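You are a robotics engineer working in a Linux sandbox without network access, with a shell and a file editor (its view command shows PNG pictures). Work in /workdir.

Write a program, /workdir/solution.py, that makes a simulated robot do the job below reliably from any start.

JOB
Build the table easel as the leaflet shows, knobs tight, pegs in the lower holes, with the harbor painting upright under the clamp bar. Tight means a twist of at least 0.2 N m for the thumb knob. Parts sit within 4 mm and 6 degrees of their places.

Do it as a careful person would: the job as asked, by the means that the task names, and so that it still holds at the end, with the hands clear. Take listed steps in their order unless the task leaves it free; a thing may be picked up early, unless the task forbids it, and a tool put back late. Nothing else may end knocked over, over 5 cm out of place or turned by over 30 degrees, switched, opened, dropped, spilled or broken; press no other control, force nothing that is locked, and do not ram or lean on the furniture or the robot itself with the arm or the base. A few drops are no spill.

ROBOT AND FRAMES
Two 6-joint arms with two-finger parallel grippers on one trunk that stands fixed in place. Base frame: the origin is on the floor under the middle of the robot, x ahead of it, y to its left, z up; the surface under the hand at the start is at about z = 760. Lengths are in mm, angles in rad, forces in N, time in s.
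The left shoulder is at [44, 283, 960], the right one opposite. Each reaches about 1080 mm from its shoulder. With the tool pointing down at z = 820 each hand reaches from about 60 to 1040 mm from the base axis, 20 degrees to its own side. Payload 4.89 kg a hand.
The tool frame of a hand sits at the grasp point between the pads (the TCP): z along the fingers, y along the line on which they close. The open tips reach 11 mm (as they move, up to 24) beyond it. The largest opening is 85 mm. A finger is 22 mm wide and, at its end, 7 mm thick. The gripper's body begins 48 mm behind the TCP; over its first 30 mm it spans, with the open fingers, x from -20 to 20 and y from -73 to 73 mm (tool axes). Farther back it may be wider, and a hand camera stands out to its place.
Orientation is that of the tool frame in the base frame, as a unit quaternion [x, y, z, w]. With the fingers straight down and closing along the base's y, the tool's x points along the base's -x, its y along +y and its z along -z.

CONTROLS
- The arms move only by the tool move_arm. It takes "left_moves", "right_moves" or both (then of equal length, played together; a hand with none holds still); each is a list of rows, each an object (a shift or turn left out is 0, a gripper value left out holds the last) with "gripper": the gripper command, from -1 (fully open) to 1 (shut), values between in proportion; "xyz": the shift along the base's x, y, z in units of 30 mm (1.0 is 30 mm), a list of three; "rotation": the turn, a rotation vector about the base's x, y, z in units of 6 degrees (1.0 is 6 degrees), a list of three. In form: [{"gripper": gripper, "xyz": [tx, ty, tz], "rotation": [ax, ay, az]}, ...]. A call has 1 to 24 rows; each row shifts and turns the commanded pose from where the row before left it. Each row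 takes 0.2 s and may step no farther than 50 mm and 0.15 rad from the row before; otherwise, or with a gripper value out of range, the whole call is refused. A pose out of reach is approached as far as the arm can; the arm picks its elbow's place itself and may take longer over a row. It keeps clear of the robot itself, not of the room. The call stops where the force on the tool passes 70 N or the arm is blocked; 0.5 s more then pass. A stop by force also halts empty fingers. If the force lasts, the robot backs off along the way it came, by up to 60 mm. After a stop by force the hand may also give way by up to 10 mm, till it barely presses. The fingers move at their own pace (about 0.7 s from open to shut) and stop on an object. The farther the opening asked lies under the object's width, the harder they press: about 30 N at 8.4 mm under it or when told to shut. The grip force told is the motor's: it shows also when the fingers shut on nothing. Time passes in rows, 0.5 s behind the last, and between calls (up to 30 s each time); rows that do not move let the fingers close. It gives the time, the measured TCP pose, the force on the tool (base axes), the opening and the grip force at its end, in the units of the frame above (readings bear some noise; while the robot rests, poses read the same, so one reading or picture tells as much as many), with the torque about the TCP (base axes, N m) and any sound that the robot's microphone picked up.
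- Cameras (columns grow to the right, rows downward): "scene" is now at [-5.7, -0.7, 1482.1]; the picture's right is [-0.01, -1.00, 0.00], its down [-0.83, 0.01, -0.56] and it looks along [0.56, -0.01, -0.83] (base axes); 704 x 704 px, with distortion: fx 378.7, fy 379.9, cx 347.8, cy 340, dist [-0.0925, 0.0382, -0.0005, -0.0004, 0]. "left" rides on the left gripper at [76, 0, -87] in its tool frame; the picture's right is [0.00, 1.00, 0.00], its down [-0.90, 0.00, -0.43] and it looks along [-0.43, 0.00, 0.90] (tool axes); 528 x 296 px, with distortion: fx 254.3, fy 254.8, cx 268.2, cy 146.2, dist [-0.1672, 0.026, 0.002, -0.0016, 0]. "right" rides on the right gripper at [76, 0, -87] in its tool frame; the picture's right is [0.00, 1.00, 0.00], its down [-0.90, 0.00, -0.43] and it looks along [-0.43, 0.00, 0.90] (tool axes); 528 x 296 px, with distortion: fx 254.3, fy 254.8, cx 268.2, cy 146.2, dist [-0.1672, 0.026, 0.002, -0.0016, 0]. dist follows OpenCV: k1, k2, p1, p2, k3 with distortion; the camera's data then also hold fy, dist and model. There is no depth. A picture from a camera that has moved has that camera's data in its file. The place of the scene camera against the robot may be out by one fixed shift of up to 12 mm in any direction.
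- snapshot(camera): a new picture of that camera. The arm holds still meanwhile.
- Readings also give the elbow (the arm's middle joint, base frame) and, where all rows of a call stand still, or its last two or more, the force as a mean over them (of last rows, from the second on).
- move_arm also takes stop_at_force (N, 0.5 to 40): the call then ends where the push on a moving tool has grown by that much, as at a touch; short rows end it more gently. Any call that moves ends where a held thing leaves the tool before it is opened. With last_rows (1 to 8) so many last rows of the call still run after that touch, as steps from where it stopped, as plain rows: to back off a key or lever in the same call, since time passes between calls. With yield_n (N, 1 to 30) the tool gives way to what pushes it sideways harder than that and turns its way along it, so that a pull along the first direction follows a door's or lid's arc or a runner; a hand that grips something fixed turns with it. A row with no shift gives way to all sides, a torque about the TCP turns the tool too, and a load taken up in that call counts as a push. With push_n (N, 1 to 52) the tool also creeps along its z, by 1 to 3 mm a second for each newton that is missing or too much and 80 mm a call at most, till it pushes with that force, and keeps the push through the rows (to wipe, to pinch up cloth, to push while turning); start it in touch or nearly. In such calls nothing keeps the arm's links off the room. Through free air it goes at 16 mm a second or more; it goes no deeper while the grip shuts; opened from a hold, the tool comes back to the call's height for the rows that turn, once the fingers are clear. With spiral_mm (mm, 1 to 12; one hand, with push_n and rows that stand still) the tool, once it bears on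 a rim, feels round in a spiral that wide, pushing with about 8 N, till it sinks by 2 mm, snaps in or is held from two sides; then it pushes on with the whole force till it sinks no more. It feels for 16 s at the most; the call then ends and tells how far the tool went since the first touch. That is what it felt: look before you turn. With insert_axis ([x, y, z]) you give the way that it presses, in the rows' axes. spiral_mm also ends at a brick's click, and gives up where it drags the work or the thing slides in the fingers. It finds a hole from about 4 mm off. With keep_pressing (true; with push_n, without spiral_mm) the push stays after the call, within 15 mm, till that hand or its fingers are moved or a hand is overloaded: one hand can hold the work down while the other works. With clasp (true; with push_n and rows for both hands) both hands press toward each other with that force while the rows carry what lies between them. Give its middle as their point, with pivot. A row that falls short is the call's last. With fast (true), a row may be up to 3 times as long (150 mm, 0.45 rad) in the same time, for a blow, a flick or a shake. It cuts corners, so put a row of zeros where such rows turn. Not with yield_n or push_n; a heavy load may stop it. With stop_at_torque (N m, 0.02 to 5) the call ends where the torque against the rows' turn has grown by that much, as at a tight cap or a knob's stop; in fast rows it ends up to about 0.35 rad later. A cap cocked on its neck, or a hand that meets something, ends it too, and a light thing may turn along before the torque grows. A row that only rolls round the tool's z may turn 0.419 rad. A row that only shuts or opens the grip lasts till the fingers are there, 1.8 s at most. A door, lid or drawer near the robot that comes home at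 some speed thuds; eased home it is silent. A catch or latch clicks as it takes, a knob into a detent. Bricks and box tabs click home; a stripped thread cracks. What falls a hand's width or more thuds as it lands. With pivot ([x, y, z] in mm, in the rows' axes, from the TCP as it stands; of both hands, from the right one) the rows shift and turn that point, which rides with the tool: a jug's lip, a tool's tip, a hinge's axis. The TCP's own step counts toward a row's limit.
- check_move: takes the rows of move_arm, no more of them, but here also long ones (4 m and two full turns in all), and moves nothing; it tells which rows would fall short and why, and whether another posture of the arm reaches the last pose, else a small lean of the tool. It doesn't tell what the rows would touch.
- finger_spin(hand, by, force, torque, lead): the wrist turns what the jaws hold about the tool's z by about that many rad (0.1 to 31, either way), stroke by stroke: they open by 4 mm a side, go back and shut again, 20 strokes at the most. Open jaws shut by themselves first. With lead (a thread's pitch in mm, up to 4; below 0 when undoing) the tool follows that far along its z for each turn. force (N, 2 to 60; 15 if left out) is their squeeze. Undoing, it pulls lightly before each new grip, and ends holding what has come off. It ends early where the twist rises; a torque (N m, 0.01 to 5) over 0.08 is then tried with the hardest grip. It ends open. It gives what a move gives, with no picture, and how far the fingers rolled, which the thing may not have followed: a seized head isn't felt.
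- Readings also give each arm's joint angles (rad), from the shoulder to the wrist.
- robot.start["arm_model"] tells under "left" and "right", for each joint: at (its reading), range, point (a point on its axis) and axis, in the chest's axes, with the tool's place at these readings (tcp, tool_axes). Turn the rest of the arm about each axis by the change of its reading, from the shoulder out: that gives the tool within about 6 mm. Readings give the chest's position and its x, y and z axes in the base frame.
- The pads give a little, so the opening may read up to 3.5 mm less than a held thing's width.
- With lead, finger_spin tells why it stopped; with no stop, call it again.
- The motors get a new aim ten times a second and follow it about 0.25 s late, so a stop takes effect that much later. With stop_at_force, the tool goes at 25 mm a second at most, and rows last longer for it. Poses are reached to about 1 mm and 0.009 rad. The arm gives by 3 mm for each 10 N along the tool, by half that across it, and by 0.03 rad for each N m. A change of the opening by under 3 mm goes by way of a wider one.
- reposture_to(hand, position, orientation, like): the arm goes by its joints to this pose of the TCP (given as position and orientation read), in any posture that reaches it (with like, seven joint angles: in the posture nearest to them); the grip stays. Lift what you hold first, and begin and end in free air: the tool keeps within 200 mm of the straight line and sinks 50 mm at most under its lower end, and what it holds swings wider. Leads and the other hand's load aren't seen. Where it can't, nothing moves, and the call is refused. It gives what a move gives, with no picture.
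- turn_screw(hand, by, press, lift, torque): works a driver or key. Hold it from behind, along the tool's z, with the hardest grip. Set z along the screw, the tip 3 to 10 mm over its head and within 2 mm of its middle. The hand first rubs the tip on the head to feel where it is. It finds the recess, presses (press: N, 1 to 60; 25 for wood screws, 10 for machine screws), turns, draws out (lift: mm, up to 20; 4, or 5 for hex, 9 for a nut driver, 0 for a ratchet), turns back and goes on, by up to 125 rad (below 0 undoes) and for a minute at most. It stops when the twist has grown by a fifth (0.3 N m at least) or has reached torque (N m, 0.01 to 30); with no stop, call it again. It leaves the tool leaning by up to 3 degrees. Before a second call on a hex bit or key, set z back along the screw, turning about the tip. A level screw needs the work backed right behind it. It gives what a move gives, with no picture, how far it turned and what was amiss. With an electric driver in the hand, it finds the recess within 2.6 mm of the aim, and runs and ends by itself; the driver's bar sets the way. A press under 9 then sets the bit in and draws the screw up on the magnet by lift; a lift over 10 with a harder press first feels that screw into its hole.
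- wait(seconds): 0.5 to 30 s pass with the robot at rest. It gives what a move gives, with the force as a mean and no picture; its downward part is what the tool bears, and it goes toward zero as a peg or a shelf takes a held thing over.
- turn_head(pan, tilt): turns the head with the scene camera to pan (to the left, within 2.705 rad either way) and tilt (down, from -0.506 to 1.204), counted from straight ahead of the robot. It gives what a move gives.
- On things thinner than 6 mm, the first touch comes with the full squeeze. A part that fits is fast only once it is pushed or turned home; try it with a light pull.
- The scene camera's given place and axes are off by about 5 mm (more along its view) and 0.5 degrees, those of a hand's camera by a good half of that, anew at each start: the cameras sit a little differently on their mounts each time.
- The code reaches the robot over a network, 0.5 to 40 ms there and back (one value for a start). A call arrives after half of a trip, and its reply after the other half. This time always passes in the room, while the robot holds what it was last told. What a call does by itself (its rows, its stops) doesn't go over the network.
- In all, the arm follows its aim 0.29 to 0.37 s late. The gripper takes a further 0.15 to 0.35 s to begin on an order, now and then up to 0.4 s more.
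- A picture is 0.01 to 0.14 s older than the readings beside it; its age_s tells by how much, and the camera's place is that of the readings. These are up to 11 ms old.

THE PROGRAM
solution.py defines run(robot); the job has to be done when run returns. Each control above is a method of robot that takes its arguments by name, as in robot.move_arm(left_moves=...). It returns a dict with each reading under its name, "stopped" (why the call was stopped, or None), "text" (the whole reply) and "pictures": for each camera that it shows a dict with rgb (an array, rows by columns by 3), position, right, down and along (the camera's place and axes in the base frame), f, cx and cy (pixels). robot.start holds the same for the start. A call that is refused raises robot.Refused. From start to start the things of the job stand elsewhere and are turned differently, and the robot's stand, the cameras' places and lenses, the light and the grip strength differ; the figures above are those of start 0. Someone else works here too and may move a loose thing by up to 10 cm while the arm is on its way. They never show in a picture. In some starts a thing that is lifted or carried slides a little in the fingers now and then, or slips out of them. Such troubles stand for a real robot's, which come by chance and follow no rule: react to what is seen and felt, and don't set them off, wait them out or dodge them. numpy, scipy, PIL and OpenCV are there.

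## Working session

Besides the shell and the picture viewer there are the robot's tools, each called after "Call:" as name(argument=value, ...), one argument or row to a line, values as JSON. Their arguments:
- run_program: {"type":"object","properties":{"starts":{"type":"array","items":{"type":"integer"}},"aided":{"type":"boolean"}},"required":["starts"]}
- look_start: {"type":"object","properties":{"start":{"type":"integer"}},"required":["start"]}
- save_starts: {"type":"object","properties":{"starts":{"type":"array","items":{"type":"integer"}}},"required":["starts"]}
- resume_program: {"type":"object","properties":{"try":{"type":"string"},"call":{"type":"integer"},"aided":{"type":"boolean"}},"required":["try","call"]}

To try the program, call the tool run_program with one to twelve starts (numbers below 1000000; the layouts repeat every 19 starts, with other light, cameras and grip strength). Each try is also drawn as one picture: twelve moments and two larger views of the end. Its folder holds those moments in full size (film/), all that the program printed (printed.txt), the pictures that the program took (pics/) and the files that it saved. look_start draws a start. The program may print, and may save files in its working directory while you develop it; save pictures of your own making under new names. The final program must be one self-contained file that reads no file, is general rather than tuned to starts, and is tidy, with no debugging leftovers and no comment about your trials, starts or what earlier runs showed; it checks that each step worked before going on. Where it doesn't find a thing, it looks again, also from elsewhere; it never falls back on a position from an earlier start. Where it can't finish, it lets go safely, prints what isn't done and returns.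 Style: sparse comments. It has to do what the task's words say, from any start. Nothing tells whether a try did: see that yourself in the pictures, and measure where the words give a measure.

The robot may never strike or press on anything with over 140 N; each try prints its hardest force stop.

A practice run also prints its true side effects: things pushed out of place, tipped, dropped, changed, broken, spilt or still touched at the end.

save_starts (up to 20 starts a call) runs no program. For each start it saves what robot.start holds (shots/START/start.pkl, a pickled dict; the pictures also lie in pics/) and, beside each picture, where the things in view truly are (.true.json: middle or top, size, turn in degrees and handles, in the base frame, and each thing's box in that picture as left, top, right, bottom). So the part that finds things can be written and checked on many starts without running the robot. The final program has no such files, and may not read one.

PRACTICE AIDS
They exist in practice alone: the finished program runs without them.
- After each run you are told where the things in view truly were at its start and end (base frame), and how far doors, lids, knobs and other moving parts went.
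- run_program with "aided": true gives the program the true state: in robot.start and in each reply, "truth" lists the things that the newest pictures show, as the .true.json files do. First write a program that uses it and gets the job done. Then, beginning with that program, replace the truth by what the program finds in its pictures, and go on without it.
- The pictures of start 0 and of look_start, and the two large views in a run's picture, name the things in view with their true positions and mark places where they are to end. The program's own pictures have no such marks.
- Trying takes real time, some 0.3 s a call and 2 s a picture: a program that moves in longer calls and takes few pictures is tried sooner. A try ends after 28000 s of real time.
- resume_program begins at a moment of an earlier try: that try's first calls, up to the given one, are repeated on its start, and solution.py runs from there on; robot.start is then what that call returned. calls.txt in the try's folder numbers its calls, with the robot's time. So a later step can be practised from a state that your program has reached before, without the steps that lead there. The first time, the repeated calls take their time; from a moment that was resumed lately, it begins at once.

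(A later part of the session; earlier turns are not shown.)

```bash
cd /workdir && cat dev/p4_shape.py; cat dev/x_dev.py dev/e_drop.py dev/build.py
```

```text
# ---------------------------------------------------------------- shapes of the parts

CORNER, ROUND, RIM, LINE, BORDER = range(5)
POST_X, POST_LENGTH, PEG_HOLE, STUD_X = 45.0, 240.0, 66.0, 105.0
BASE_HEIGHT, STUD_HEIGHT, FLANGE, SOCKET_DEPTH = 20.0, 19.0, 12.0, 36.0
LEDGE_AT, PAINTING_AT, CLAMP_AT, TOP_DEPTH = 73.5, 89.0, 191.0, 14.0
SCOOP_BITE, SCOOP_OPENING = 6.0, 16.0
MOUTH = pose((0, 6.6, 52.0), turn(X, -12))
Grasp = collections.namedtuple("Grasp", "T width cost scoop opening", defaults=[0.0, None, 14.0])


class Shape:
    """A part as boxes, with points along the edges that show in a picture and points on its faces."""

    def __init__(self, colour, spacing=5.0, filling=None, proof=0.42, slop=0.6):
        self.colour, self.spacing, self.filling, self.proof, self.slop = colour, spacing, filling or colour, proof, slop
        self.solid, self.opaque = Boxes(), Boxes()
        self.records, self.grasps = [], []

    def edge(self, a, b, first, second, kind=CORNER, widths=(99, 99), colour=None, frame=np.eye(4), spacing=None):
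        a, b = np.asarray(a, float), np.asarray(b, float)
        length = np.linalg.norm(b - a)
        count = max(1, round(length / (spacing or self.spacing)))
        R = frame[:3, :3]
        for s in (np.arange(count) + 0.5) / count:
            self.records.append([*apply(frame, a + (b - a) * s), *R @ unit(b - a), *R @ first, *R @ second, *widths,
                                 length / count, kind, list(COLOURS).index(colour or self.colour)])

    def block(self, x, y, z, frame=np.eye(4), along=(0, 1, 2), colour=None):
        spans, E = np.array([x, y, z], float), np.eye(3)
        self.solid += box(x, y, z, frame)
        self.opaque += box(x, y, z, frame).grown(-0.3)
        for k in range(3):
            i, j = (k + 1) % 3, (k + 2) % 3
            for si, sj in itertools.product((0, 1), repeat=2):
                corner = spans[i, si] * E[i] + spans[j, sj] * E[j]
                if k in along:
                    self.edge(corner + spans[k, 0] * E[k], corner + spans[k, 1] * E[k], (2 * si - 1) * E[i],
                              (2 * sj - 1) * E[j], widths=np.ptp(spans, axis=1)[[j, i]], colour=colour, frame=frame,
                              spacing=min(self.spacing, np.ptp(spans[k]) / 4))

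    def rod(self, frame, radius, span, caps=(0, 1), colour=None):
        """A cylinder along the frame's z."""
        self.solid += box((-radius, radius), (-radius, radius), span, frame)
        for a, b in ((0.9, 0.4), (0.68, 0.68), (0.4, 0.9)):
            self.opaque += box((-a * radius, a * radius), (-b * radius, b * radius), span, frame).grown(-0.3)
        spokes = [turn(Z, angle) @ X for angle in range(0, 390, 15)]
        for before, spoke, after in zip(spokes, spokes[1:], spokes[2:]):
            self.edge(spoke * radius + (span[0] + 1) * Z, spoke * radius + (span[1] - 1) * Z, unit(before + spoke),
                      unit(spoke + after), ROUND, colour=colour, frame=frame, spacing=2.5)
            for end in caps:
                self.edge(spoke * radius + span[end] * Z, after * radius + span[end] * Z, (2 * end - 1) * Z,
                          unit(spoke + after), widths=(2 * radius, np.ptp(span)), colour=colour, frame=frame)

    def opening(self, frame, outline, kind=RIM):
        """A hole's outline, counter-clockwise in the frame's x and y, on a face whose normal is the frame's z."""
        points = [vec(x, y, 0) for x, y in outline]
        for a, b in zip(points, points[1:] + points[:1]):
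            self.edge(a, b, Z, cross(Z, unit(b - a)), kind, frame=frame, spacing=3.0 if kind == RIM else 6.0)

    def holds(self, centres, across, towards, width, depths, tilts=(0,), cost=0.0):
        """Adds grasps: depth is how far the pads pass the centre; tilts, the best first, are about the closing line."""
        for centre, toward, depth, tilt, side in itertools.product(centres, towards, depths, tilts, (1, -1)):
            z = turn(across, tilt) @ toward
            bite = (depth - 11 * abs(np.sin(np.radians(tilt)))) / np.cos(np.radians(tilt))
            T = pose(centre + z * (bite - tip_reach(width)), axes(side * across, z))
            lever = np.linalg.norm(centre - np.mean(centres, 0))
            self.grasps.append(Grasp(T, width, cost + lever / 40 + abs(tilt - tilts[0]) / 30 + (max(depths) - depth) / 3))

    def finish(self, attitudes, axis=Z, fold=1):
        """attitudes are the ways it may lie, the usual one first; it looks the same fold times about the axis."""
        self.symmetries = [pose(rotation=turn(axis, 360 * k / fold)) for k in range(fold)]
        self.grasps.sort(key=lambda grasp: grasp.cost)
        data = np.array(self.records)
        step = 0.4 * (data[:, 6:9] - data[:, 9:12])
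        merged = self.opaque.grown(0.3).contains(data[:, :3] + step) | self.opaque.grown(0.3).contains(data[:, :3] - step)
        data = data[~merged | (data[:, 15] != CORNER)]
        self.points, self.tangents, self.first, self.second = np.split(data[:, :12], 4, axis=1)
        self.widths, self.lengths, self.kinds, self.colours = data[:, 12:14], *data[:, 14:].T
        corners = self.solid.corners()
        self.low, self.high = corners.min(0), corners.max(0)
        self.middle, self.size = (self.low + self.high) / 2, (self.high - self.low).max()
        self.attitudes = attitudes
        return self


def rectangle(width, depth):
    return [(-width / 2, -depth / 2), (width / 2, -depth / 2), (width / 2, depth / 2), (-width / 2, depth / 2)]


def circle(radius, count=12):
    return [(radius * np.cos(a), radius * np.sin(a)) for a in np.arange(count) * 2 * np.pi / count]


def facing(position, normal):
    return pose(position, axes(np.roll(np.abs(normal), 2), normal))


def rolled(rolls, headings=(0, 180), first=np.eye(3)):
    return [turn(Z, yaw) @ turn(X, roll) @ first for roll in rolls for yaw in headings]


def mortises(shape, frame, size):
    for side in (-1, 1):
        shape.opening(frame @ pose((side * POST_X, 0, 0)), rectangle(*size))


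def along_x(places, y, z):
    return [vec(x, y, z) for x in places]


def make_base():
    shape = Shape("wood", 7)
    shape.block((-130, 130), (-85, 85), (-BASE_HEIGHT, 0))
    for side in (-1, 1):
        shape.rod(pose((side * STUD_X, 0, 0)), 2.9, (0, STUD_HEIGHT), caps=(1,), colour="any")
    arc = [(90 + 11.3 * np.cos(a), 11.3 * np.sin(a)) for a in np.linspace(-np.pi / 2, np.pi / 2, 7)]
    shape.opening(pose((0, -58, 0)), arc + [(-x, -y) for x, y in arc], LINE)
    shape.holds([apply(MOUTH, -12 * Z)], MOUTH[:3, 1], [-MOUTH[:3, 2]], 30, [18])
    return shape.finish(rolled([0]))


def make_rail():
    shape = Shape("wood")
    shape.block((-124, 124), (-20, 20), (0, FLANGE))
    shape.block((-66, 66), (-15, 15), (-43, 0), MOUTH)
    mortises(shape, MOUTH, (23.0, 15.0))
    for side in (-1, 1):
        shape.opening(pose((side * STUD_X, 0, FLANGE)), circle(3.4))
    shape.holds(apply(MOUTH, along_x((0, -20, 20), 0, -12)), MOUTH[:3, 1], [-MOUTH[:3, 2]], 30, [14], (0, -20, 20))
    shape.holds(along_x((-85, 85), 0, 6), Z, [Y, -Y], 12, [6], cost=2)
    return shape.finish(rolled([0, 20, -20, 90, -90]))


def make_post():
    shape = Shape("wood")
    shape.block((-11, 11), (-7, 7), (2.5, POST_LENGTH - 2.5), along=(2,))
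    shape.block((-9.3, 9.3), (-5.3, 5.3), (0, POST_LENGTH), along=(0, 1))
    for height, side in itertools.product((PEG_HOLE, PEG_HOLE + 22), (-1, 1)):
        shape.opening(facing((0, 7 * side, height), Y * side), circle(4.15))
    places, tilts = [vec(0, 0, z) for z in range(60, 230, 20)], (-30, -15, 0, -45, 30)
    shape.holds(places, X, [Y], 22, [10, 5], tilts)
    shape.holds(places, Y, [-X], 14, [9], tilts, cost=1)
    shape.holds(places[1:-1], X, [Y], 22, [2, -1.5], (-15, 0), cost=2.5)
    return shape.finish(rolled(range(0, 180, 30), first=axes(-Z, X)), Z, 2)


def make_ledge():
    shape = Shape("wood")
    shape.block((-95, 95), (-29.5, 15.5), (0, 15.5))
    shape.block((-95, 95), (-29.5, -21), (14.5, 23))
    mortises(shape, pose((0, 0, 15.5)), (23.5, 15.2))
    mortises(shape, pose(rotation=turn(X, 180)), (23.5, 15.2))
    shape.holds(along_x((0, -40, 40, -78, 78), -7, 8), Y, [-Z, Z], 45, [11, 6], (0, -20, 20, -30, 30, -40, 40))
    shape.holds(along_x((0, -75, 75), -15, 11.5), Z, [Y], 23, [4], (0, -25, 25), cost=3)
    shape.holds(along_x((0, -75, 75), 3, 7.75), Z, [-Y], 15.5, [3], (0, -25, 25), cost=3)
    return shape.finish(rolled(range(0, 360, 30)))


def make_clamp():
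    shape = Shape("walnut")
    shape.block((-72, 72), (-25.5, 15.3), (0, 14))
    shape.block((-72, 72), (-25.5, -18.5), (-6, 1))
    mortises(shape, pose((0, 0, 14)), (23.5, 15.2))
    mortises(shape, pose(rotation=turn(X, 180)), (23.5, 15.2))
    shape.holds(along_x((0, -12, 12, -55, 55), -5.1, 7), Y, [-Z, Z], 40.8, [9, 5, 2], (0, -15, 15, -35, 35))
    shape.holds(along_x((0, -55, 55), -15, 4), Z, [Y, -Y], 20, [7], (0, -25, 25), cost=3)
    shape.holds(along_x((0, -62, 62), 3, 7), Z, [-Y], 14, [3], (0, -25, 25), cost=3)
    return shape.finish(rolled(range(0, 360, 30)))


def make_top():
    shape = Shape("wood")
    shape.block((-68, 68), (-14, 14), (0, 22))
    mortises(shape, pose(rotation=turn(X, 180)), (23.0, 15.0))
    shape.holds(along_x((0, -20, 20, -45, 45), 0, 11), Y, [-Z, Z], 28, [8, 3], (0, -20, 20, -35, 35, -50, 50))
    shape.holds(along_x((0, -15, 15, -50, 50), 0, 11), Z, [Y], 22, [9], (0, -25, 25), cost=2)
    return shape.finish(rolled(range(0, 360, 30), [0]), Z, 2)


def make_peg():
    shape, frame = Shape("walnut", proof=0.35), facing((0, 0, 0), Y)
    shape.rod(frame, 7.5, (-18, 0))
    shape.rod(frame, 3.85, (0, 24), caps=(1,))
    shape.holds([vec(0, -13, 0)], X, [-Z], 15, [5.8, 4.5, 3.2], (22, 15, 30, 38, 45))
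    shape.holds([vec(0, 18, 0)], X, [-Z, -Y], 7.7, [5], cost=3)
    return shape.finish(rolled([0], first=turn(Z, 90)) + rolled([90], [0]), Y, 24)


def make_knob():
    shape = Shape("dark", filling="black", slop=1.0)
    shape.rod(np.eye(4), 13.1, (10, 21))
    shape.rod(np.eye(4), 7.1, (0, 6.5), caps=(0,))
    shape.opaque += box((-7, 7), (-7, 7), (7, 10))
    shape.opening(pose(rotation=turn(X, 180)), circle(2.9))
    shape.holds([vec(0, 0, 15)], Y, [-Z], 26, [6, 3])
    shape.holds([vec(0, 0, 15)], Y, [turn(Y, tilt) @ -Z for tilt in (30, 60, 90, 120)], 26, [5, 2], cost=4)
    shape.holds([vec(0, 0, 3)], Y, [Z], 14.6, [2.5], cost=3)
    shape.holds([vec(0, 0, -5.5)], Y, [X], 14.6, [7, 3.5], cost=3)
    attitudes = rolled([0, 180], [0]) + rolled([88, 60], range(0, 360, 45)) + rolled([25, 155], range(0, 360, 90))
    return shape.finish(attitudes, Z, 24)


def make_painting():
    shape = Shape("card", filling="paint")
    shape.block((-76, 76), (-51, 51), (0, 4))
    shape.opening(pose((0, 0, 4)), rectangle(142, 92), BORDER)
    shape.holds(along_x((0, -8, 8), 44, 2), Z, [-Y], 4, [8])
    for side in (1, -1):
        shape.holds([vec(68 * side, 32, 2)], Z, [-side * X], 4, [8], (35 * side, 50 * side, 20 * side), cost=1)
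    edges = [(X, 76), (-X, 76), (Y, 51), (-Y, 51)]
    for (out, far), along, pitch, side in itertools.product(edges, (0, -25, 25), (34, 39), (1, -1)):
        edge = pose(far * out + along * np.cross(Z, out), axes(Z, -out))
        tool = pose((0, 0, SCOOP_BITE - tip_reach(4)), turn(Z, 90 - 90 * side))
        scoop = edge @ pose(rotation=turn(X, pitch)) @ shifted(tool, SCOOP_OPENING / 2 * Y)
        shape.grasps.append(Grasp(edge @ shifted(tool, 2 * Y), 4, 1 + abs(along) / 25 + (pitch - 34) / 5, scoop,
                                  SCOOP_OPENING - 4))
    return shape.finish(rolled([0, 180], [0]))


def make_board():
    shape = Shape("grey", 8, proof=0.3)
    shape.block((-140, 140), (-117.5, 117.5), (0, 8))
    return shape.finish(rolled([0], [0]))


def make_leaflet():
    shape = Shape("card", 10)
    slope = pose((0, 0, 6), turn(X, -27))
    shape.block((-210, 210), (0, 1), (0, 297), slope, colour="white")
    shape.opaque += box((-200, 200), (1, 30), (0, 270), slope)
    shape.solid += box((-210, 210), (135, 195), (0, 265))
    return shape.finish([np.eye(3)])


def rests(places):
    return sum((box((x - 5, x + 5), (y - half, y + half), (8, 16)) for x, y, half in places), Boxes())


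BASE, RAIL, POST, LEDGE, CLAMP, TOP = make_base(), make_rail(), make_post(), make_ledge(), make_clamp(), make_top()
PEG, KNOB, PAINTING, BOARD, LEAFLET = make_peg(), make_knob(), make_painting(), make_board(), make_leaflet()
KNOB_BOARD_RESTS = rests([(x, y, 14) for x in (-111, 16) for y in (-35, -98)] + [(97, 80, 4), (97, 20, 4)])
POST_BOARD_RESTS = rests([(x, y, 14) for x in (-82, 82) for y in (-93, -39)] + [(-70, 22, 20), (70, 22, 20)])


import pickle, base64, time, traceback
np.set_printoptions(precision=2, suppress=True, linewidth=200)
COUNT = [0]
NOW = [0]
def log(*a):
    out = []
    for i, x in enumerate(a):
        if isinstance(x, Fit):
            D = inv(a[i + 1]) @ x.T
            draw(x, a[0])
            out.append("sup %.2f weak %.2f len %d d=%s r=%s" % (x.support, x.weakest, x.length, D[:3, 3].round(1), np.degrees(rotvec(D[:3, :3])).round(1)))
        elif isinstance(x, np.ndarray) and x.shape == (4, 4):
            if i == 0 or not isinstance(a[i - 1], Fit):
                out.append("%s r=%s" % (x[:3, 3].round(1), np.degrees(rotvec(x[:3, :3])).round(1)))
        elif isinstance(x, tuple):
            out.append(str(np.array(x)))
        elif isinstance(x, (float, np.floating)):
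            out.append("%.2f" % x)
        else:
            out.append(str(x))
    print("[%d %ds]" % (COUNT[0], NOW[0]), *out, flush=True)
_Fit_init = Fit.__init__
def _init(self, part, start, views, *a, **k):
    self.part, self.views, self.args = part, views, (start, a, k)
    _Fit_init(self, part, start, views, *a, **k)
Fit.__init__ = _init
DRAW, CELL = [True], [None]
def draw(fit, name):
    if not DRAW[0]:
        return
    P = CELL[0].parts
    if fit.part in P:
        pickle.dump(dict(part=P.index(fit.part), T=fit.T, args=fit.args, sums=[v.rgb.sum() for v in fit.views], views=[(v.given, vars(v.camera), vars(v.blockers), {P.index(p): vars(b) for p, b in v.things.items() if p in P}) for v in fit.views]),
                    open("fit_%04d_%s_%d.pkl" % (COUNT[0], name.replace(" ", ""), P.index(fit.part)), "wb"))
    ims = []
    for v in fit.views[:4]:
        im = np.clip(255 * (v.rgb / 255.) ** 0.8 * 1.15, 0, 255).astype(np.uint8)
        im = cv2.resize(im, None, fx=2, fy=2, interpolation=cv2.INTER_CUBIC)
        e = edge_evidence(fit.part, fit.T, v, 2.5)
        if e is not None:
            uv = (v.project(apply(fit.T, e[0])) + .5) * 2 - .5
            m = (e[4] * np.exp(-.5 * (e[3] / np.maximum(1, .6 / e[2])[:, None]) ** 2)).max(1)
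            for p, k, r in zip(uv, m, e[5]):
                cv2.circle(im, tuple(int(t) for t in np.round(p * 16)), 20, ((0, 255, 0) if r else (0, 255, 255)) if k > .4 else ((255, 0, 255) if r else (0, 0, 255)), -1, cv2.LINE_AA, 4)
        ims.append(im[::-1, ::-1])
    if ims and len({i.shape for i in ims}) == 1:
        ims += [ims[0] * 0] * (len(ims) == 3)
        im = np.hstack(ims) if len(ims) < 3 else np.vstack([np.hstack(ims[:2]), np.hstack(ims[2:])])
        cv2.imwrite("fit_%04d_%s_%d.jpg" % (COUNT[0], name.replace(" ", ""), P.index(fit.part) if fit.part in P else 99), im[:, :, ::-1], [cv2.IMWRITE_JPEG_QUALITY, 80])
_call = Cell.call
def call(self, name, **k):
    COUNT[0] += 1
    CELL[0] = self
    r = _call(self, name, **k)
    NOW[0] = r.get("time", NOW[0])
    if NOW[0] > LIMIT:
        raise RuntimeError("dev time limit")
    if r["stopped"] and "as much as was asked" not in r["stopped"] and name != "finger_spin":
        log("STOP", name, r["stopped"])
    if "heard" in r["text"] or "sound" in r["text"]:
        log("SOUND", [l for l in r["text"].split("\n") if "heard" in l or "sound" in l])
    return r
Cell.call = call
def checkpoint(cell, name):
    cell.call("wait", seconds=0.5)
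    P = cell.parts
    state = dict(count=COUNT[0], reading={k: v for k, v in cell.reading.items() if k.startswith(("left_", "right_", "chest"))}, parts=[(p.T, p.placed, [P.index(c) for c in p.carried]) for p in P], leaflet=cell.leaflet.T,
                 fixtures=vars(cell.fixtures), model=cell.robot.start["arm_model"],
                 arms={n: (vars(a.camera), P.index(a.held) if a.held else None, a.grip, a.held_width) for n, a in cell.arms.items()})
    pickle.dump(state, open("state_%04d.pkl" % COUNT[0], "wb"))
    log("== checkpoint", name)
def restore(cell):
    if not STATE:
        return False
    s, P = STATE, cell.parts
    COUNT[0] = s["count"]
    for p, (T, placed, carried) in zip(P, s["parts"]):
        p.T, p.placed, p.carried = T, placed, [P[i] for i in carried]
    cell.leaflet.T, cell.fixtures, cell.unknown = s["leaflet"], Boxes(**s["fixtures"]), Boxes()
    F = cell.fixtures
    cell.boards = [pose(c - 4 * Z, R) for c, R, h in zip(F.centres, F.rotations, F.halves) if h[0] > 100]
    for n, (cam, held, grip, width) in s["arms"].items():
        a = cell.arms[n]
        vars(a.camera).update(cam)
        a.held, a.grip, a.held_width = None if held is None else P[held], grip, width
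    return True
_measure = measure
SKIP = [True]
def measure(cell, joint):
    skip, SKIP[0] = SKIP[0] and any(a.held for a in cell.arms.values()), False
    if not skip:
        _measure(cell, joint)
_free_hands = free_hands
def free_hands(cell, **k):
    checkpoint(cell, "trouble")
    _free_hands(cell, **k)
_mount = mount
GO_ON = True
ATTEMPTS, LIMIT = 3, 3100
def mount(cell, joint):
    try:
        _mount(cell, joint)
    except Trouble as e:
        if not GO_ON:
            raise
        log("GAVE UP", e)
_run = run
def run(robot):
    if STATE:
        robot.start["arm_model"] = STATE["model"]
    try:
        _run(robot)
    except Exception:
        print("\n".join(l for l in traceback.format_exc().split("\n") if "~~" not in l and "^^" not in l)[-900:])
    log("cpu", time.process_time())
    open("done.txt", "w").write("x")
    print(".\n" * TAIL)

KEYS = {8: [739.0, 106.0, 608.0, 1.0, 1285.0, -808.0], 14: [722.0, 107.0, 596.0, -207.0, 1477.0, -399.0], 18: [660.0, -58.0, 569.0, -343.0, 1257.0, -990.0], 12: [745.0, -3.0, 597.0, -351.0, 1359.0, -488.0]}
DROPS = {8: {"top rail": (0, -62, 80)}, 14: {"top rail": (40, 95, 110), "peg": None}, 18: {"top rail": None}, 12: {"top rail": (-120, -65, 70), "clamp bar": (150, -30, 150)}}
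LAYOUT = []
_joints = joints
def joints(cell):
    key = np.r_[cell.base.T[:2, 3], cell.top.T[:2, 3], cell.knobs[0].T[:2, 3] + cell.knobs[1].T[:2, 3]]
    LAYOUT.append(min(KEYS, key=lambda n: np.linalg.norm(key - KEYS[n])))
    log("layout", LAYOUT)
    return _joints(cell)
_bring = bring
def bring(cell, joint, arm):
    drops = DROPS[LAYOUT[0]]
    if joint.part.name not in drops or joint.part is cell.pegs[0]:
        return _bring(cell, joint, arm)
    spot = drops.pop(joint.part.name)
    arm.other.park()
    if spot is None or not arm.travel_to_any([pose(apply(cell.base.T, vec(*spot) + up * Z) + turn(Z, yaw) @ (arm.tool[:3, 3] - joint.part.middle), turn(Z, yaw) @ arm.tool[:3, :3]) for up in (0, 60, 150, 230) for yaw in (0, 25)]):
        _bring(cell, joint, arm)
    log("INJECTED DROP", joint.part.name, joint.part.T)
    part, arm.held = arm.held, None
    arm.open_to(arm.width + 8)
    arm.shut()
    part.lost = True
    raise Trouble("injected")
_candidates = Cell.candidates
def candidates(self, part, views, x, y):
    log("views", part.name, Fit(part, part.T, views, RESTING, (3,)), part.T)
    return _candidates(self, part, views, x, y)
Cell.candidates = candidates
import sys,glob,base64
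src=''.join(open(f).read() for f in sorted(glob.glob('/workdir/dev/p[0-9]_*.py')))
state='None'
args=[a for a in sys.argv[1:] if not a.endswith('.py')]
if args:
    state='pickle.loads(base64.b64decode(%r))'%base64.b64encode(open('/workdir/runs/%s/state_%04d.pkl'%(args[0],int(args[1])),'rb').read())
extra=''.join(open(a).read() for a in sys.argv[1:] if a.endswith('.py'))
open('/workdir/solution.py','w').write(src+extra+open('/workdir/dev/x_dev.py').read()+'\nTAIL = 0\nSTATE = '+state+'\n')
```

```bash
cd /workdir && cat dev/p1_geom.py dev/p3_view.py
```

```text
"""Builds the table easel: finds the parts with the hand cameras and joins them in the leaflet's order."""
import collections
import functools
import itertools

import cv2
import numpy as np
from scipy.optimize import least_squares
from scipy.spatial.transform import Rotation

X, Y, Z = np.eye(3)
DOWN = np.diag([-1.0, 1.0, -1.0])
CAMERA_AT = np.array([76.0, 0.0, -87.0])
CAMERA_PITCH = 25.53
TABLE = 760.0


class Trouble(Exception):
    """A step could not be finished."""


# ---------------------------------------------------------------- geometry

def vec(*values):
    return np.array(values, float)


def unit(v):
    return np.asarray(v, float) / np.linalg.norm(v)


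def turn(axis, degrees):
    return Rotation.from_rotvec(unit(axis) * np.radians(degrees)).as_matrix()


def rotvec(rotation):
    return Rotation.from_matrix(rotation).as_rotvec()


def angle_of(rotation):
    return np.degrees(np.linalg.norm(rotvec(rotation)))


def angle_between(a, b):
    return np.degrees(np.arccos(np.clip(unit(a) @ unit(b), -1, 1)))


def wrap(degrees):
    return (degrees + 180.0) % 360.0 - 180.0


def pose(position=(0, 0, 0), rotation=None):
    T = np.eye(4)
    T[:3, 3] = position
    if rotation is not None:
        T[:3, :3] = rotation
    return T


def rigid(T):
    return pose(T[:3, 3], Rotation.from_matrix(T[:3, :3]).as_matrix())


def inv(T):
    return pose(-T[:3, :3].T @ T[:3, 3], T[:3, :3].T)


def apply(T, points):
    return np.asarray(points, float) @ T[:3, :3].T + T[:3, 3]


def shifted(T, shift):
    return pose(T[:3, 3] + shift, T[:3, :3])


def small(step):
    return pose(step[:3], Rotation.from_rotvec(step[3:6]).as_matrix())


def axes(y, z):
    z = unit(z)
    y = unit(y - z * (y @ z))
    return np.column_stack([np.cross(y, z), y, z])


def heading(v):
    return np.degrees(np.arctan2(v[1], v[0]))


def gap(A, B):
    return np.linalg.norm(A[:3, 3] - B[:3, 3]), angle_of(A[:3, :3].T @ B[:3, :3])


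_c, _s = np.cos(np.radians(CAMERA_PITCH)), np.sin(np.radians(CAMERA_PITCH))
MOUNT = pose(CAMERA_AT, np.column_stack([Y, [-_c, 0, -_s], [-_s, 0, _c]]))


class Boxes:
    """A set of oriented boxes, used both as solids and as things that block the view."""

    def __init__(self, centres=(), rotations=(), halves=()):
        self.centres = np.reshape(centres, (-1, 3)).astype(float)
        self.rotations = np.reshape(rotations, (-1, 3, 3)).astype(float)
        self.halves = np.reshape(halves, (-1, 3)).astype(float)

    def __len__(self):
        return len(self.centres)

    def __add__(self, other):
        return Boxes(np.vstack([self.centres, other.centres]), np.vstack([self.rotations, other.rotations]),
                     np.vstack([self.halves, other.halves]))

    def at(self, T):
        return Boxes(apply(T, self.centres), T[:3, :3] @ self.rotations, self.halves)

    def grown(self, by):
        return Boxes(self.centres, self.rotations, self.halves + by)

    def corners(self):
        signs = np.array(list(itertools.product((-1, 1), repeat=3)))
        return (self.centres[:, None] + (signs * self.halves[:, None]) @ self.rotations.swapaxes(1, 2)).reshape(-1, 3)

    def local(self, points):
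        return (points[None] - self.centres[:, None]) @ self.rotations

    def contains(self, points):
        return (np.abs(self.local(points)) < self.halves[:, None]).all(2).any(0)

    def hides(self, eye, points):
        if not len(self) or not len(points):
            return np.zeros(len(points), bool)
        start = self.local(eye[None])
        ray = self.local(points) - start
        ray[np.abs(ray) < 1e-9] = 1e-9
        a, b = (-self.halves[:, None] - start) / ray, (self.halves[:, None] - start) / ray
        enter, leave = np.minimum(a, b).max(2), np.maximum(a, b).min(2)
        return ((enter < leave) & (enter < 1) & (leave > 0)).any(0)

    def distance(self, other, far=40.0):
        """The widest gap along any separating axis for the closest pair; negative when they overlap."""
        if not len(self) or not len(other):
            return far
        outside = np.maximum(np.abs(other.local(self.centres)) - other.halves[:, None], 0)
        j, i = np.nonzero(np.linalg.norm(outside, axis=2) - np.linalg.norm(self.halves, axis=1) < far)
        if not len(i):
            return far
        A, B = self.rotations[i].swapaxes(1, 2), other.rotations[j].swapaxes(1, 2)
        lines = np.concatenate([A, B, np.cross(A[:, :, None], B[:, None]).reshape(-1, 9, 3)], 1)
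        lengths = np.linalg.norm(lines, axis=2)
        spans = np.abs(lines @ (other.centres[j] - self.centres[i])[:, :, None])
        spans -= np.abs(lines @ self.rotations[i]) @ self.halves[i][:, :, None]
        spans -= np.abs(lines @ other.rotations[j]) @ other.halves[j][:, :, None]
        gaps = np.where(lengths > 0.01, spans[:, :, 0] / np.maximum(lengths, 0.01), -np.inf)
        return min(far, gaps.max(1).min())


def box(x, y, z, frame=None):
    spans = np.array([x, y, z], float)
    result = Boxes(spans.mean(1), np.eye(3), np.abs(spans[:, 1] - spans[:, 0]) / 2)
    return result if frame is None else result.at(frame)


def beam(start, end, across, half_across, half_other):
    start, end = np.asarray(start, float), np.asarray(end, float)
    return Boxes((start + end) / 2, axes(across, end - start),
                 [half_other, half_across, np.linalg.norm(end - start) / 2])


def tube(start, end, radius):
    across = np.eye(3)[np.abs(np.subtract(end, start)).argmin()]
    return beam(start, end, across, radius, 0.66 * radius) + beam(start, end, across, 0.66 * radius, radius)


# ---------------------------------------------------------------- pictures

class Camera:
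    """What has been learnt about one camera: its mounting error and the colour of the tablecloth in it."""

    def __init__(self):
        self.correction = np.eye(4)
        self.cloth = vec(0.0, -0.17)


class View:
    """A picture, with the robot's solids and the known things that stood in it when it was taken."""

    def __init__(self, picture, camera, blockers, things):
        self.camera, self.blockers, self.things = camera, blockers, things
        self.rgb = np.asarray(picture["rgb"], np.float32)
        rotation = np.column_stack([picture["right"], picture["down"], picture["along"]])
        self.given = pose(picture["position"], Rotation.from_matrix(rotation).as_matrix())
        self.K = np.array([[picture["f"], 0, picture["cx"]], [0, picture.get("fy", picture["f"]), picture["cy"]], Z])
        self.dist = np.asarray(picture.get("dist", np.zeros(5)), float)
        self.size = np.array(self.rgb.shape[1::-1])
        self.maps = {}

    @property
    def T(self):
        return self.given @ self.camera.correction

    @property
    def eye(self):
        return self.T[:3, 3]

    def project(self, points):
        q = apply(inv(self.T), points)
        depth = np.maximum(q[..., 2], 1e-3)
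        x, y = q[..., 0] / depth, q[..., 1] / depth
        r2 = np.minimum(x * x + y * y, 3.0)
        k1, k2, p1, p2, k3 = self.dist
        radial = 1 + r2 * (k1 + r2 * (k2 + r2 * k3))
        u = x * radial + 2 * p1 * x * y + p2 * (r2 + 2 * x * x)
        v = y * radial + 2 * p2 * x * y + p1 * (r2 + 2 * y * y)
        uv = np.stack([u * self.K[0, 0] + self.K[0, 2], v * self.K[1, 1] + self.K[1, 2]], -1)
        return np.where(q[..., 2:] > 10, uv, -1000.0)

    def rays(self, uv):
        flat = cv2.undistortPointsIter(np.asarray(uv, float).reshape(-1, 1, 2), self.K, self.dist, None, None,
                                       (cv2.TERM_CRITERIA_COUNT, 30, 0))
        return np.column_stack([flat.reshape(-1, 2), np.ones(len(flat))])

    def on_level(self, rays, height, T=None):
        T = self.T if T is None else T
        rays = rays @ T[:3, :3].T
        return T[:3, 3] + rays * ((height - T[2, 3]) / rays[:, 2:])

    def inside(self, uv, border=3):
        return ((uv > border) & (uv < self.size - 1 - border)).all(-1)

    def sample(self, image, uv):
        return cv2.remap(image, np.asarray(uv, np.float32), None, cv2.INTER_LINEAR)

    def unblocked(self):
        """1 where the robot does not hide the table."""
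        if "unblocked" not in self.maps:
            uv = np.stack(np.meshgrid(np.arange(2, self.size[0], 4), np.arange(2, self.size[1], 4)), -1)
            far = apply(self.T, self.rays(uv) * 2000)
            hidden = np.concatenate([self.blockers.hides(self.eye, chunk) for chunk in np.array_split(far, 16)])
            free = cv2.resize((~hidden).reshape(uv.shape[:2]).astype(np.float32), tuple(self.size), interpolation=0)
            self.maps["unblocked"] = cv2.erode(free, np.ones((7, 7)), borderValue=0)
        return self.maps["unblocked"]

    def others(self, part, colour=None):
        return sum((solid for thing, solid in self.things.items()
                    if thing is not part and colour in (None, thing.shape.colour)), Boxes())

    def clear_of(self, things, height=0.0):
        """0 where what these boxes have over the height is seen, else 1."""
        mask = np.ones(self.size[::-1], np.float32)
        lattice = np.array(list(itertools.product(np.linspace(-1, 1, 4), repeat=3)))
        for centre, rotation, halves in zip(things.centres, things.rotations, things.halves + 1.8):
            points = centre + (lattice * halves) @ rotation.T
            uv = self.project(points)
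            uv = uv[self.inside(uv, -150) & (points[:, 2] > height)]
            if len(uv) > 2:
                cv2.fillConvexPoly(mask, cv2.convexHull(uv.round().astype(np.int32)), 0)
        return mask

    def uncovered(self, part):
        """1 where neither the robot nor another known thing of the part's colour is seen."""
        return self.unblocked() * self.clear_of(self.others(part, part.shape.colour))

    def tones(self):
        """Redness and blueness as log ratios to green, and log brightness against the light things nearby."""
        if "tones" not in self.maps:
            logs = np.log(cv2.GaussianBlur(self.rgb, (0, 0), 0.7) + 4)
            red, green, blue = logs.transpose(2, 0, 1)
            light = cv2.dilate(cv2.medianBlur(self.rgb[..., 1].astype(np.uint8), 9), np.ones((41, 41)))
            level = np.log(cv2.blur(np.minimum(light, np.percentile(light, 70)).astype(np.float32), (41, 41)) + 4)
            self.maps["tones"] = red - green, blue - green, green - level
        return self.maps["tones"]

    def likeness(self, colour):
        key = (colour, *self.camera.cloth)
        if key not in self.maps:
            red, blue, light = self.tones()
            self.maps[key] = COLOURS[colour](red - self.camera.cloth[0], blue - self.camera.cloth[1],
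                                             light).astype(np.float32)
        return self.maps[key]


def ramp(value, low, high):
    return np.clip((value - low) / (high - low), 0, 1)


COLOURS = {
    "wood": lambda r, b, v: (ramp(r + 0.37 * b, 0.03, 0.07) * ramp(r + 0.37 * b, 0.22, 0.17) * ramp(b, -0.03, -0.10)
                             * ramp(b - 0.25 * v, -0.48, -0.36) * ramp(v, -2.0, -1.6)),
    "walnut": lambda r, b, v: (ramp(r + 0.37 * b, 0.11, 0.15) * ramp(r + 0.37 * b, 0.40, 0.30) * ramp(r, 0.03, 0.10)
                               * ramp(v - 0.8 * b, -0.05, -0.3)),
    "card": lambda r, b, v: ramp(np.hypot(r, 0.6 * (b - 0.03)), 0.16, 0.1) * ramp(v, -1.1, -0.7),
    "black": lambda r, b, v: ramp(r, 0.14, 0.06) * ramp(r, -0.2, -0.13) * ramp(b, -0.06, 0.03) * ramp(v, -0.45, -0.75),
    "dark": lambda r, b, v: ramp(r, 0.34, 0.26) * ramp(r, -0.2, -0.13) * ramp(v - 2 * np.minimum(b - 0.05, 0), -0.45, -0.75),
    "grey": lambda r, b, v: ramp(np.hypot(r + 0.06, b - 0.13), 0.1, 0.05) * ramp(v, -1.1, -0.8),
    "white": lambda r, b, v: ramp(np.hypot(r, b - 0.06), 0.16, 0.1) * ramp(v, -0.5, -0.25),
    "paint": lambda r, b, v: np.maximum(ramp(r, -0.1, -0.18) * ramp(v, -0.9, -0.6), ramp(b, 0.17, 0.24)),
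    "print": lambda r, b, v: ramp(r, 0.35, 0.5),
    "any": lambda r, b, v: np.ones_like(r),
}


def level_grid(x, y, z, step):
    xs, ys = np.meshgrid(np.arange(*x, step), np.arange(*y, step), indexing="ij")
    return np.stack([xs, ys, np.full_like(xs, z, float)], -1)


def learn_cloth(views):
    """Takes the white between the tablecloth's red letters as the camera's colour reference."""
    samples = []
    for view in views:
        red, blue, light = view.tones()
        letters = view.likeness("print") * view.unblocked()
        between = (cv2.blur(letters, (25, 25)) > 0.08) & (cv2.dilate(letters, np.ones((5, 5))) < 0.05) & (light > -0.08)
        samples.append(np.column_stack([red[between], blue[between]]))
    samples = np.vstack(samples)
    if len(samples) > 300:
        views[0].camera.cloth = vec(np.percentile(samples[:, 0], 35), np.percentile(samples[:, 1], 60))


def cloth_marks(view):
    cloth = (cv2.blur(view.likeness("white"), (21, 21)) > 0.3) & (cv2.blur(view.likeness("print"), (61, 61)) > 0.01)
    corners = cv2.goodFeaturesToTrack(view.rgb[..., 1], 70, 0.05, 13, mask=cloth.astype(np.uint8), blockSize=9)
    marks = view.on_level(view.rays(corners), TABLE) if corners is not None else np.zeros((0, 3))
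    return marks[np.linalg.norm(marks - view.eye, axis=1) < 430]


def peak(scores):
    """Where a table of correlations has a clear top, counted from its middle; else None."""
    a, b = np.unravel_index(scores.argmax(), scores.shape)
    if scores[a, b] < 0.85 or not (0 < a < len(scores) - 1 and 0 < b < len(scores) - 1):
        return None
    q = scores[a - 1:a + 2, b - 1:b + 2].astype(float)
    mixed = (q[2, 2] + q[0, 0] - q[0, 2] - q[2, 0]) / 4
    curvature = np.array([[q[2, 1] + q[0, 1] - 2 * q[1, 1], mixed], [mixed, q[1, 2] + q[1, 0] - 2 * q[1, 1]]])
    if np.linalg.eigvalsh(curvature)[1] > -0.012:
        return None
    return vec(a, b) - len(scores) // 2 - np.linalg.solve(curvature, vec(q[2, 1] - q[0, 1], q[1, 2] - q[1, 0]) / 2)


def shared_marks(first, second, marks, search):
    """The rays along which two views see the same bits of print."""
    patch = level_grid((-11 - search, 12 + search), (-11 - search, 12 + search), 0, 1.0)
    here, there = [], []
    for mark in marks[second.inside(second.project(marks), 12) & (np.linalg.norm(marks - second.eye, axis=1) < 430)]:
        spots = first.project(mark + patch[search:-search, search:-search]), second.project(mark + patch)
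        if min(view.sample(view.unblocked(), uv).min() for view, uv in zip((first, second), spots)) < 1:
            continue
        a, b = (cv2.GaussianBlur(view.sample(view.rgb[..., 1], uv), (0, 0), 0.8)
                for view, uv in zip((first, second), spots))
        offset = peak(cv2.matchTemplate(b, a, cv2.TM_CCOEFF_NORMED))
        if offset is not None:
            here.append(mark)
            there.append(mark + vec(*offset, 0))
    if len(here) >= 3:
        return first, first.rays(first.project(here)), second, second.rays(second.project(there))
    return None


def calibrate(views):
    """Finds the camera's mounting error that makes all views agree on the tablecloth; tells whether they do."""
    doubt, found = np.r_[2.5, 2.5, 5.0, np.radians([0.3] * 3), 1.0], np.zeros(7)
    for search, tolerance in ((10, 1.0), (4, 0.3)):
        marks = {view: cloth_marks(view) for view in views}
        pairs = [shared_marks(a, b, marks[a], search) for a, b in itertools.permutations(views, 2)]
        pairs = [pair for pair in pairs if pair]
        if len(pairs) < 4:
            return False

        def misses(error):
            D, height = small(error), TABLE + error[6]
            return np.concatenate([(a.on_level(u, height, a.given @ D) - b.on_level(v, height, b.given @ D))[:, :2]
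                                   * min(1.0, np.sqrt(12 / len(u))) for a, u, b, v in pairs]).ravel()

        def costs(error):
            miss = misses(error) / tolerance
            return np.r_[0.5 * np.sign(miss) * np.sqrt(np.log1p(miss ** 2)), error / doubt]

        found = least_squares(costs, found, x_scale=doubt).x
        views[0].camera.correction = small(found)
    return np.median(np.abs(misses(found))) < 0.5
```

```bash
cd /workdir && cat dev/off.py dev/dry.py dev/quick.py dev/t_edges.py dev/sub.py; cat dev/brief.sh
```

```text
import sys,glob,pickle,time,types
sys.path.insert(0,'/workdir/dev')
src=''.join(open(f).read() for f in sorted(glob.glob('/workdir/dev/p[0-9]_*.py')))+open('/workdir/dev/x_dev.py').read()
open('/tmp/all.py','w').write(src)
exec(compile(src,'/tmp/all.py','exec'),globals())
from fake import Fake
def load(run,call):
    global STATE
    STATE=pickle.load(open(f'/workdir/runs/{run}/state_{call:04d}.pkl','rb'))
    f=Fake(int(run.split('start')[1])%19,globals()); f.start['arm_model']=STATE['model']
    f.start.update(STATE.get('reading',{})); f.r=dict(f.start)
    c=Cell(f); restore(c); return c
DRAW[0]=False

import json,os
def picture(f):
    d=json.load(open(f[:-4]+'.json')); d['rgb']=cv2.imread(f)[:,:,::-1].copy(); return d
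PARTS=[Part(n,s) for n,s in [('base',BASE),('rail',RAIL),('ledge',LEDGE),('post',POST),('post',POST),('top',TOP),('clamp',CLAMP),('painting',PAINTING),('peg',PEG),('peg',PEG),('knob',KNOB),('knob',KNOB)]]
def load_fit(f):
    d=pickle.load(open(f,'rb')); run=os.path.dirname(f); vs=[]
    idx={g[:-5]+'.png':np.array(json.load(open(g))['position']) for g in sorted(glob.glob(run+'/pics/*.json')) if 'true' not in g}
    last=''
    for given,cam,bl,th in d['views']:
        c=Camera(); vars(c).update(cam)
        cand=[g for g in idx if np.linalg.norm(idx[g]-given[:3,3])<1e-3]
        for g in cand:
            v=View(picture(g),c,Boxes(**bl),{PARTS[i]:Boxes(**b) for i,b in th.items()}); v.file=g; v.cam=g.split('_')[-1][:-4]
            v.cands=cand
            if len(d['views'])>0 and 'sums' in d and abs(v.rgb.sum()-d['sums'][len(vs)])<1: break
        vs.append(v)
    p=PARTS[d['part']]; p.T=d['T']
    return p,vs,d['args']
def show(p,T,vs,f='/tmp/m.png',sc=2):
    ims=[]
    for v in vs:
        im=cv2.resize(np.clip(255*(v.rgb/255.)**0.8*1.15,0,255).astype(np.uint8),None,fx=sc,fy=sc,interpolation=cv2.INTER_CUBIC)
        e=edge_evidence(p,T,v,2.5)
        if e is not None:
            uv=(v.project(apply(T,e[0]))+.5)*sc-.5
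            m=(e[4]*np.exp(-.5*(e[3]/np.maximum(1,.6/e[2])[:,None])**2)).max(1)
            for q,k,r in zip(uv,m,e[5]): cv2.circle(im,tuple(int(t) for t in np.round(q*16)),20,((0,255,0) if r else (0,255,255)) if k>.4 else ((255,0,255) if r else (0,0,255)),-1,cv2.LINE_AA,4)
        ims.append(im[::-1,::-1])
    ims+=[ims[0]*0]*(len(ims)%2)
    cv2.imwrite(f,np.vstack([np.hstack(ims[i:i+2]) for i in range(0,len(ims),2)])[:,:,::-1])
_load_fit=load_fit
def load_fit(f):
    p,vs,a=_load_fit(f)
    for q,b in vs[0].things.items():
        o=q.shape.opaque
        if q is not p: q.T=pose(b.centres[0],b.rotations[0])@inv(pose(o.centres[0],o.rotations[0]))
    L=Part('leaflet',LEAFLET); L.T=pickle.load(open(sorted(glob.glob(os.path.dirname(f)+'/state_*.pkl'))[0],'rb'))['leaflet']
    for v in vs: v.things[L]=LEAFLET.opaque.at(L.T)
    return p,vs,a
exec(open('/workdir/dev/off.py').read())
W=pickle.load(open('/workdir/dev/worlds.pkl','rb'))
class Fit:
    good,refuted,merit,length,support,proof=True,False,1,100,1,.4
    def __init__(s,part,start,*a,**k): s.T=start
def identify(part,*a): return Fit(part,part.T)
_log=log
def log(*a):
    if a[0] in VERBOSE: _log(*a)
VERBOSE=('plan',) if 'v' in sys.argv else ()
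def checkpoint(*a): pass
def snap(c,*arms):
    c.robot.rows+=3+3*len(arms)
    return [types.SimpleNamespace(eye=(a.tool@MOUNT)[:3,3]) for a in arms]
Cell.snap=snap
_pinch=pinch
def pinch(arm,part,grasp): arm.want=grasp.width; return _pinch(arm,part,grasp)
def scoop(arm,part,grasp):
    arm.glide(part.T@grasp.scoop); arm.open_to(4); arm.slide(75*Z); arm.held,arm.held_width,arm.grip=part,4,inv(grasp.T); return True
def shut(a): a.open_to(a.want); return a.want
Arm.shut=shut
def drive(j,a): a.slide(-j.mouth()[:3,2]*j.height(),3.); return True
def right_way_up(T,v): return T
def catch_thread(j,a): return True
def screw(c,j,a):
    a.other.park(); drive(j,a); a.held=None; a.open_to(40); a.slide(40*Z); return True
_slide=Arm.slide
def slide(a,shift,*x,**k):
    if np.allclose(shift,-54*Z): shift=-45*Z; print('   set down',a.held.name,a.held.middle.round())
    return _slide(a,shift,*x,**k)
Arm.slide=slide
_tta=Arm.travel_to_any
def tta(a,goals):
    t=time.time(); r=_tta(a,goals)
    if not r or time.time()-t>8: print('   travel',a.name,r,len(goals),round(time.time()-t),traceback.extract_stack()[-2].name,traceback.extract_stack()[-3].name)
    return r
Arm.travel_to_any=tta
_ho=hand_over
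def hand_over(c,g,*a):
    r=_ho(c,g,*a); print('   handover',r.held.name,r.held.middle.round()); return r
STATE=None; GO_ON=False
def world(n):
    f=Fake(n,globals()); c=Cell(f); w=W[n]
    for p,T in zip(c.parts,w): p.T=T
    c.leaflet.T=w[-1]; c.unknown=Boxes()
    B=sorted([level(T,BOARD,TABLE) for T in w[12:14]],key=lambda T:np.linalg.norm(T[:3,3]-c.painting.middle))
    for T,r in zip(B,(KNOB_BOARD_RESTS,POST_BOARD_RESTS)): c.fixtures+=(BOARD.solid+r).at(T); c.boards.append(T)
    for a in c.arms.values(): a.park()
    return c
if __name__=='__main__':
  for n in [int(x) for x in sys.argv[1:] if x.isdigit()] or W:
    c=world(n); t=time.time(); COUNT[0]=0
    try:
        for j in joints(c):
            if j.part is c.posts[0]: face_front(c)
            mount(c,j)
        review(c,joints(c))
        for a in c.arms.values(): a.park()
        print(n,'ok rows',c.robot.rows,'calls',COUNT[0],'cpu',round(time.time()-t),flush=True)
    except Exception:
        print(n,'FAILED at',j.part.name,traceback.format_exc()[-500:],flush=True)
__name__='quick'
exec(open('/workdir/dev/dry.py').read())
def upto(n,k):
    c=world(n); J=joints(c)
    for j in J[:k]:
        if j.part is c.posts[0]: turn_base(c)
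        j.part.T=j.at(0); j.part.placed=True; j.owner.carried.append(j.part)
    if J[k].part is c.posts[0]: turn_base(c)
    return c,J[k]
def turn_base(c):
    base, home = c.base, apply(c.leaflet.T, (0, -165, 0))
    rotations = [turn(Z, yaw) @ c.leaflet.T[:3, :3] for yaw in (0, -10, 10)]
    if angle_of(base.T[:3, :3].T @ rotations[0]) < 25 and np.linalg.norm(base.middle - home) < 90: return
    base.move(next(free_places(c, base, rotations, home, 8)))
def why(c,arm,tool,width,without):
    q=arm.chain.solve(tool)
    if q is None: return 'no ik'
    obs={'table':box((380, 1500), (-1000, 1000), (TABLE - 100, TABLE)),'fix':c.fixtures,'leaf':LEAFLET.solid.grown(4).at(c.leaflet.T),
      'behind':box((-900, 900), (55, 700), (0, 28)).at(c.leaflet.T),'far':box((-900, 900), (190, 700), (0, 400)).at(c.leaflet.T)}
    for i,p in enumerate(c.known(without)): obs[p.name+str(i)]=p.shape.solid.at(p.T)
    up,fo,w1,w2=arm.links(q); out=['margin %.2f'%arm.chain.margin(q),'self %.0f'%HOUSING.at(tool).distance(fo+up)]
    for n,b,lim in (('pads',pads(round(width)).at(tool),2),('link',linkage(round(width)).at(tool),6),('hous',HOUSING.at(tool),6),('fore',fo,16),('w1',w1,16),('w2',w2,16)):
        for k,o in obs.items():
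            d=b.distance(o)
            if d<lim: out.append('%s-%s %.1f'%(n,k,d))
    return ' | '.join(out)
exec(open('/workdir/dev/off.py').read())
exec(open('/workdir/dev/zoom.py').read())
R='/workdir/runs/'
def case27():
    p,vs,_=load_fit(R+'015_start27/fit_1322_views_6.pkl'); th=dict(vs[0].things); cam=[v.camera for v in vs if v.cam=='left'][0]
    th.pop(PARTS[5],None)
    out=[]
    for n in (1434,1438,1442,1445):
        v=View(picture(R+f'015_start27/pics/{n}_left.png'),cam,Boxes(),dict(th)); v.blockers=(pads(85)+linkage(85)).at(v.given@inv(MOUNT)).grown(1.5); out.append(v)
    return PARTS[5],out,vec(700,100,775)
def dump(f,lose=None,n=None):
    p,vs,a=load_fit(R+f); place=apply(a[0],p.shape.middle)
    if lose is not None: p=PARTS[lose]; place=p.middle
    for v in vs: v.things.pop(p,None)
    return p,vs[:n],place
CASES={'top27':case27,'paint27':lambda:dump('015_start27/fit_0824_views_7.pkl'),'clamp27':lambda:dump('015_start27/fit_1133_views_6.pkl'),
 'clamp31':lambda:dump('015_start31/fit_0711_views_6.pkl'),'top31':lambda:dump('015_start31/fit_0892_views_5.pkl'),'ledge37':lambda:dump('015_start37/fit_0736_views_2.pkl'),
 'top37':lambda:dump('015_start37/fit_1058_views_5.pkl'),'rail37':lambda:dump('015_start37/fit_0536_views_8.pkl',1),'post37':lambda:dump('015_start37/fit_0536_views_8.pkl',3),
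 'ledge31':lambda:dump('015_start31/fit_0711_views_6.pkl',2),'paint31':lambda:dump('015_start31/fit_0711_views_6.pkl',7),'paint27all':lambda:dump('015_start27/fit_0867_views_7.pkl')}
if __name__=='__main__':
  for name in sys.argv[1:] or CASES:
    p,vs,place=CASES[name](); t=time.time()
    space=box(place[0]+vec(-260,260),place[1]+vec(-260,260),(TABLE-3,TABLE+320))
    f=search_by_edges(p,vs,space)
    print(name,len(vs),f and '%.2f %.2f merit %d len %d %s'%(f.support,f.weakest,f.merit,f.length,apply(f.T,p.shape.middle)),'place',place,'%.1fs'%(time.time()-t),flush=True)
    if len(sys.argv)==2:
        ims=[]
        for v in vs[:6]:
            im=cv2.resize(np.clip(255*(v.rgb/255.)**0.7*1.1,0,255).astype(np.uint8),None,fx=1.8,fy=1.8,interpolation=cv2.INTER_CUBIC)
            for a,b in new_edges(p,v)[0]: cv2.line(im,tuple(((a+.5)*1.8).astype(int)),tuple(((b+.5)*1.8).astype(int)),(0,0,255),1)
            e=f and edge_evidence(p,f.T,v,2.5)
            if e:
                for q in (v.project(apply(f.T,e[0]))+.5)*1.8: cv2.circle(im,tuple(q.astype(int)),1,(0,255,0),-1)
            ims.append(im[::-1,::-1])
        sheet(ims,2)
def sub(p,*pairs):
    s=open(p).read()
    for a,b in pairs:
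        assert s.count(a)==1,(p,a,s.count(a))
        s=s.replace(a,b)
    open(p,'w').write(s)
#!/bin/bash
grep -v "still\|last look\|track base\|track post\|search \|descent None\|review\|checkpoint lifted\|checkpoint aligned\|rival\| plan \|^s \[" runs/$1/printed.txt | cut -c1-${2:-130}
```

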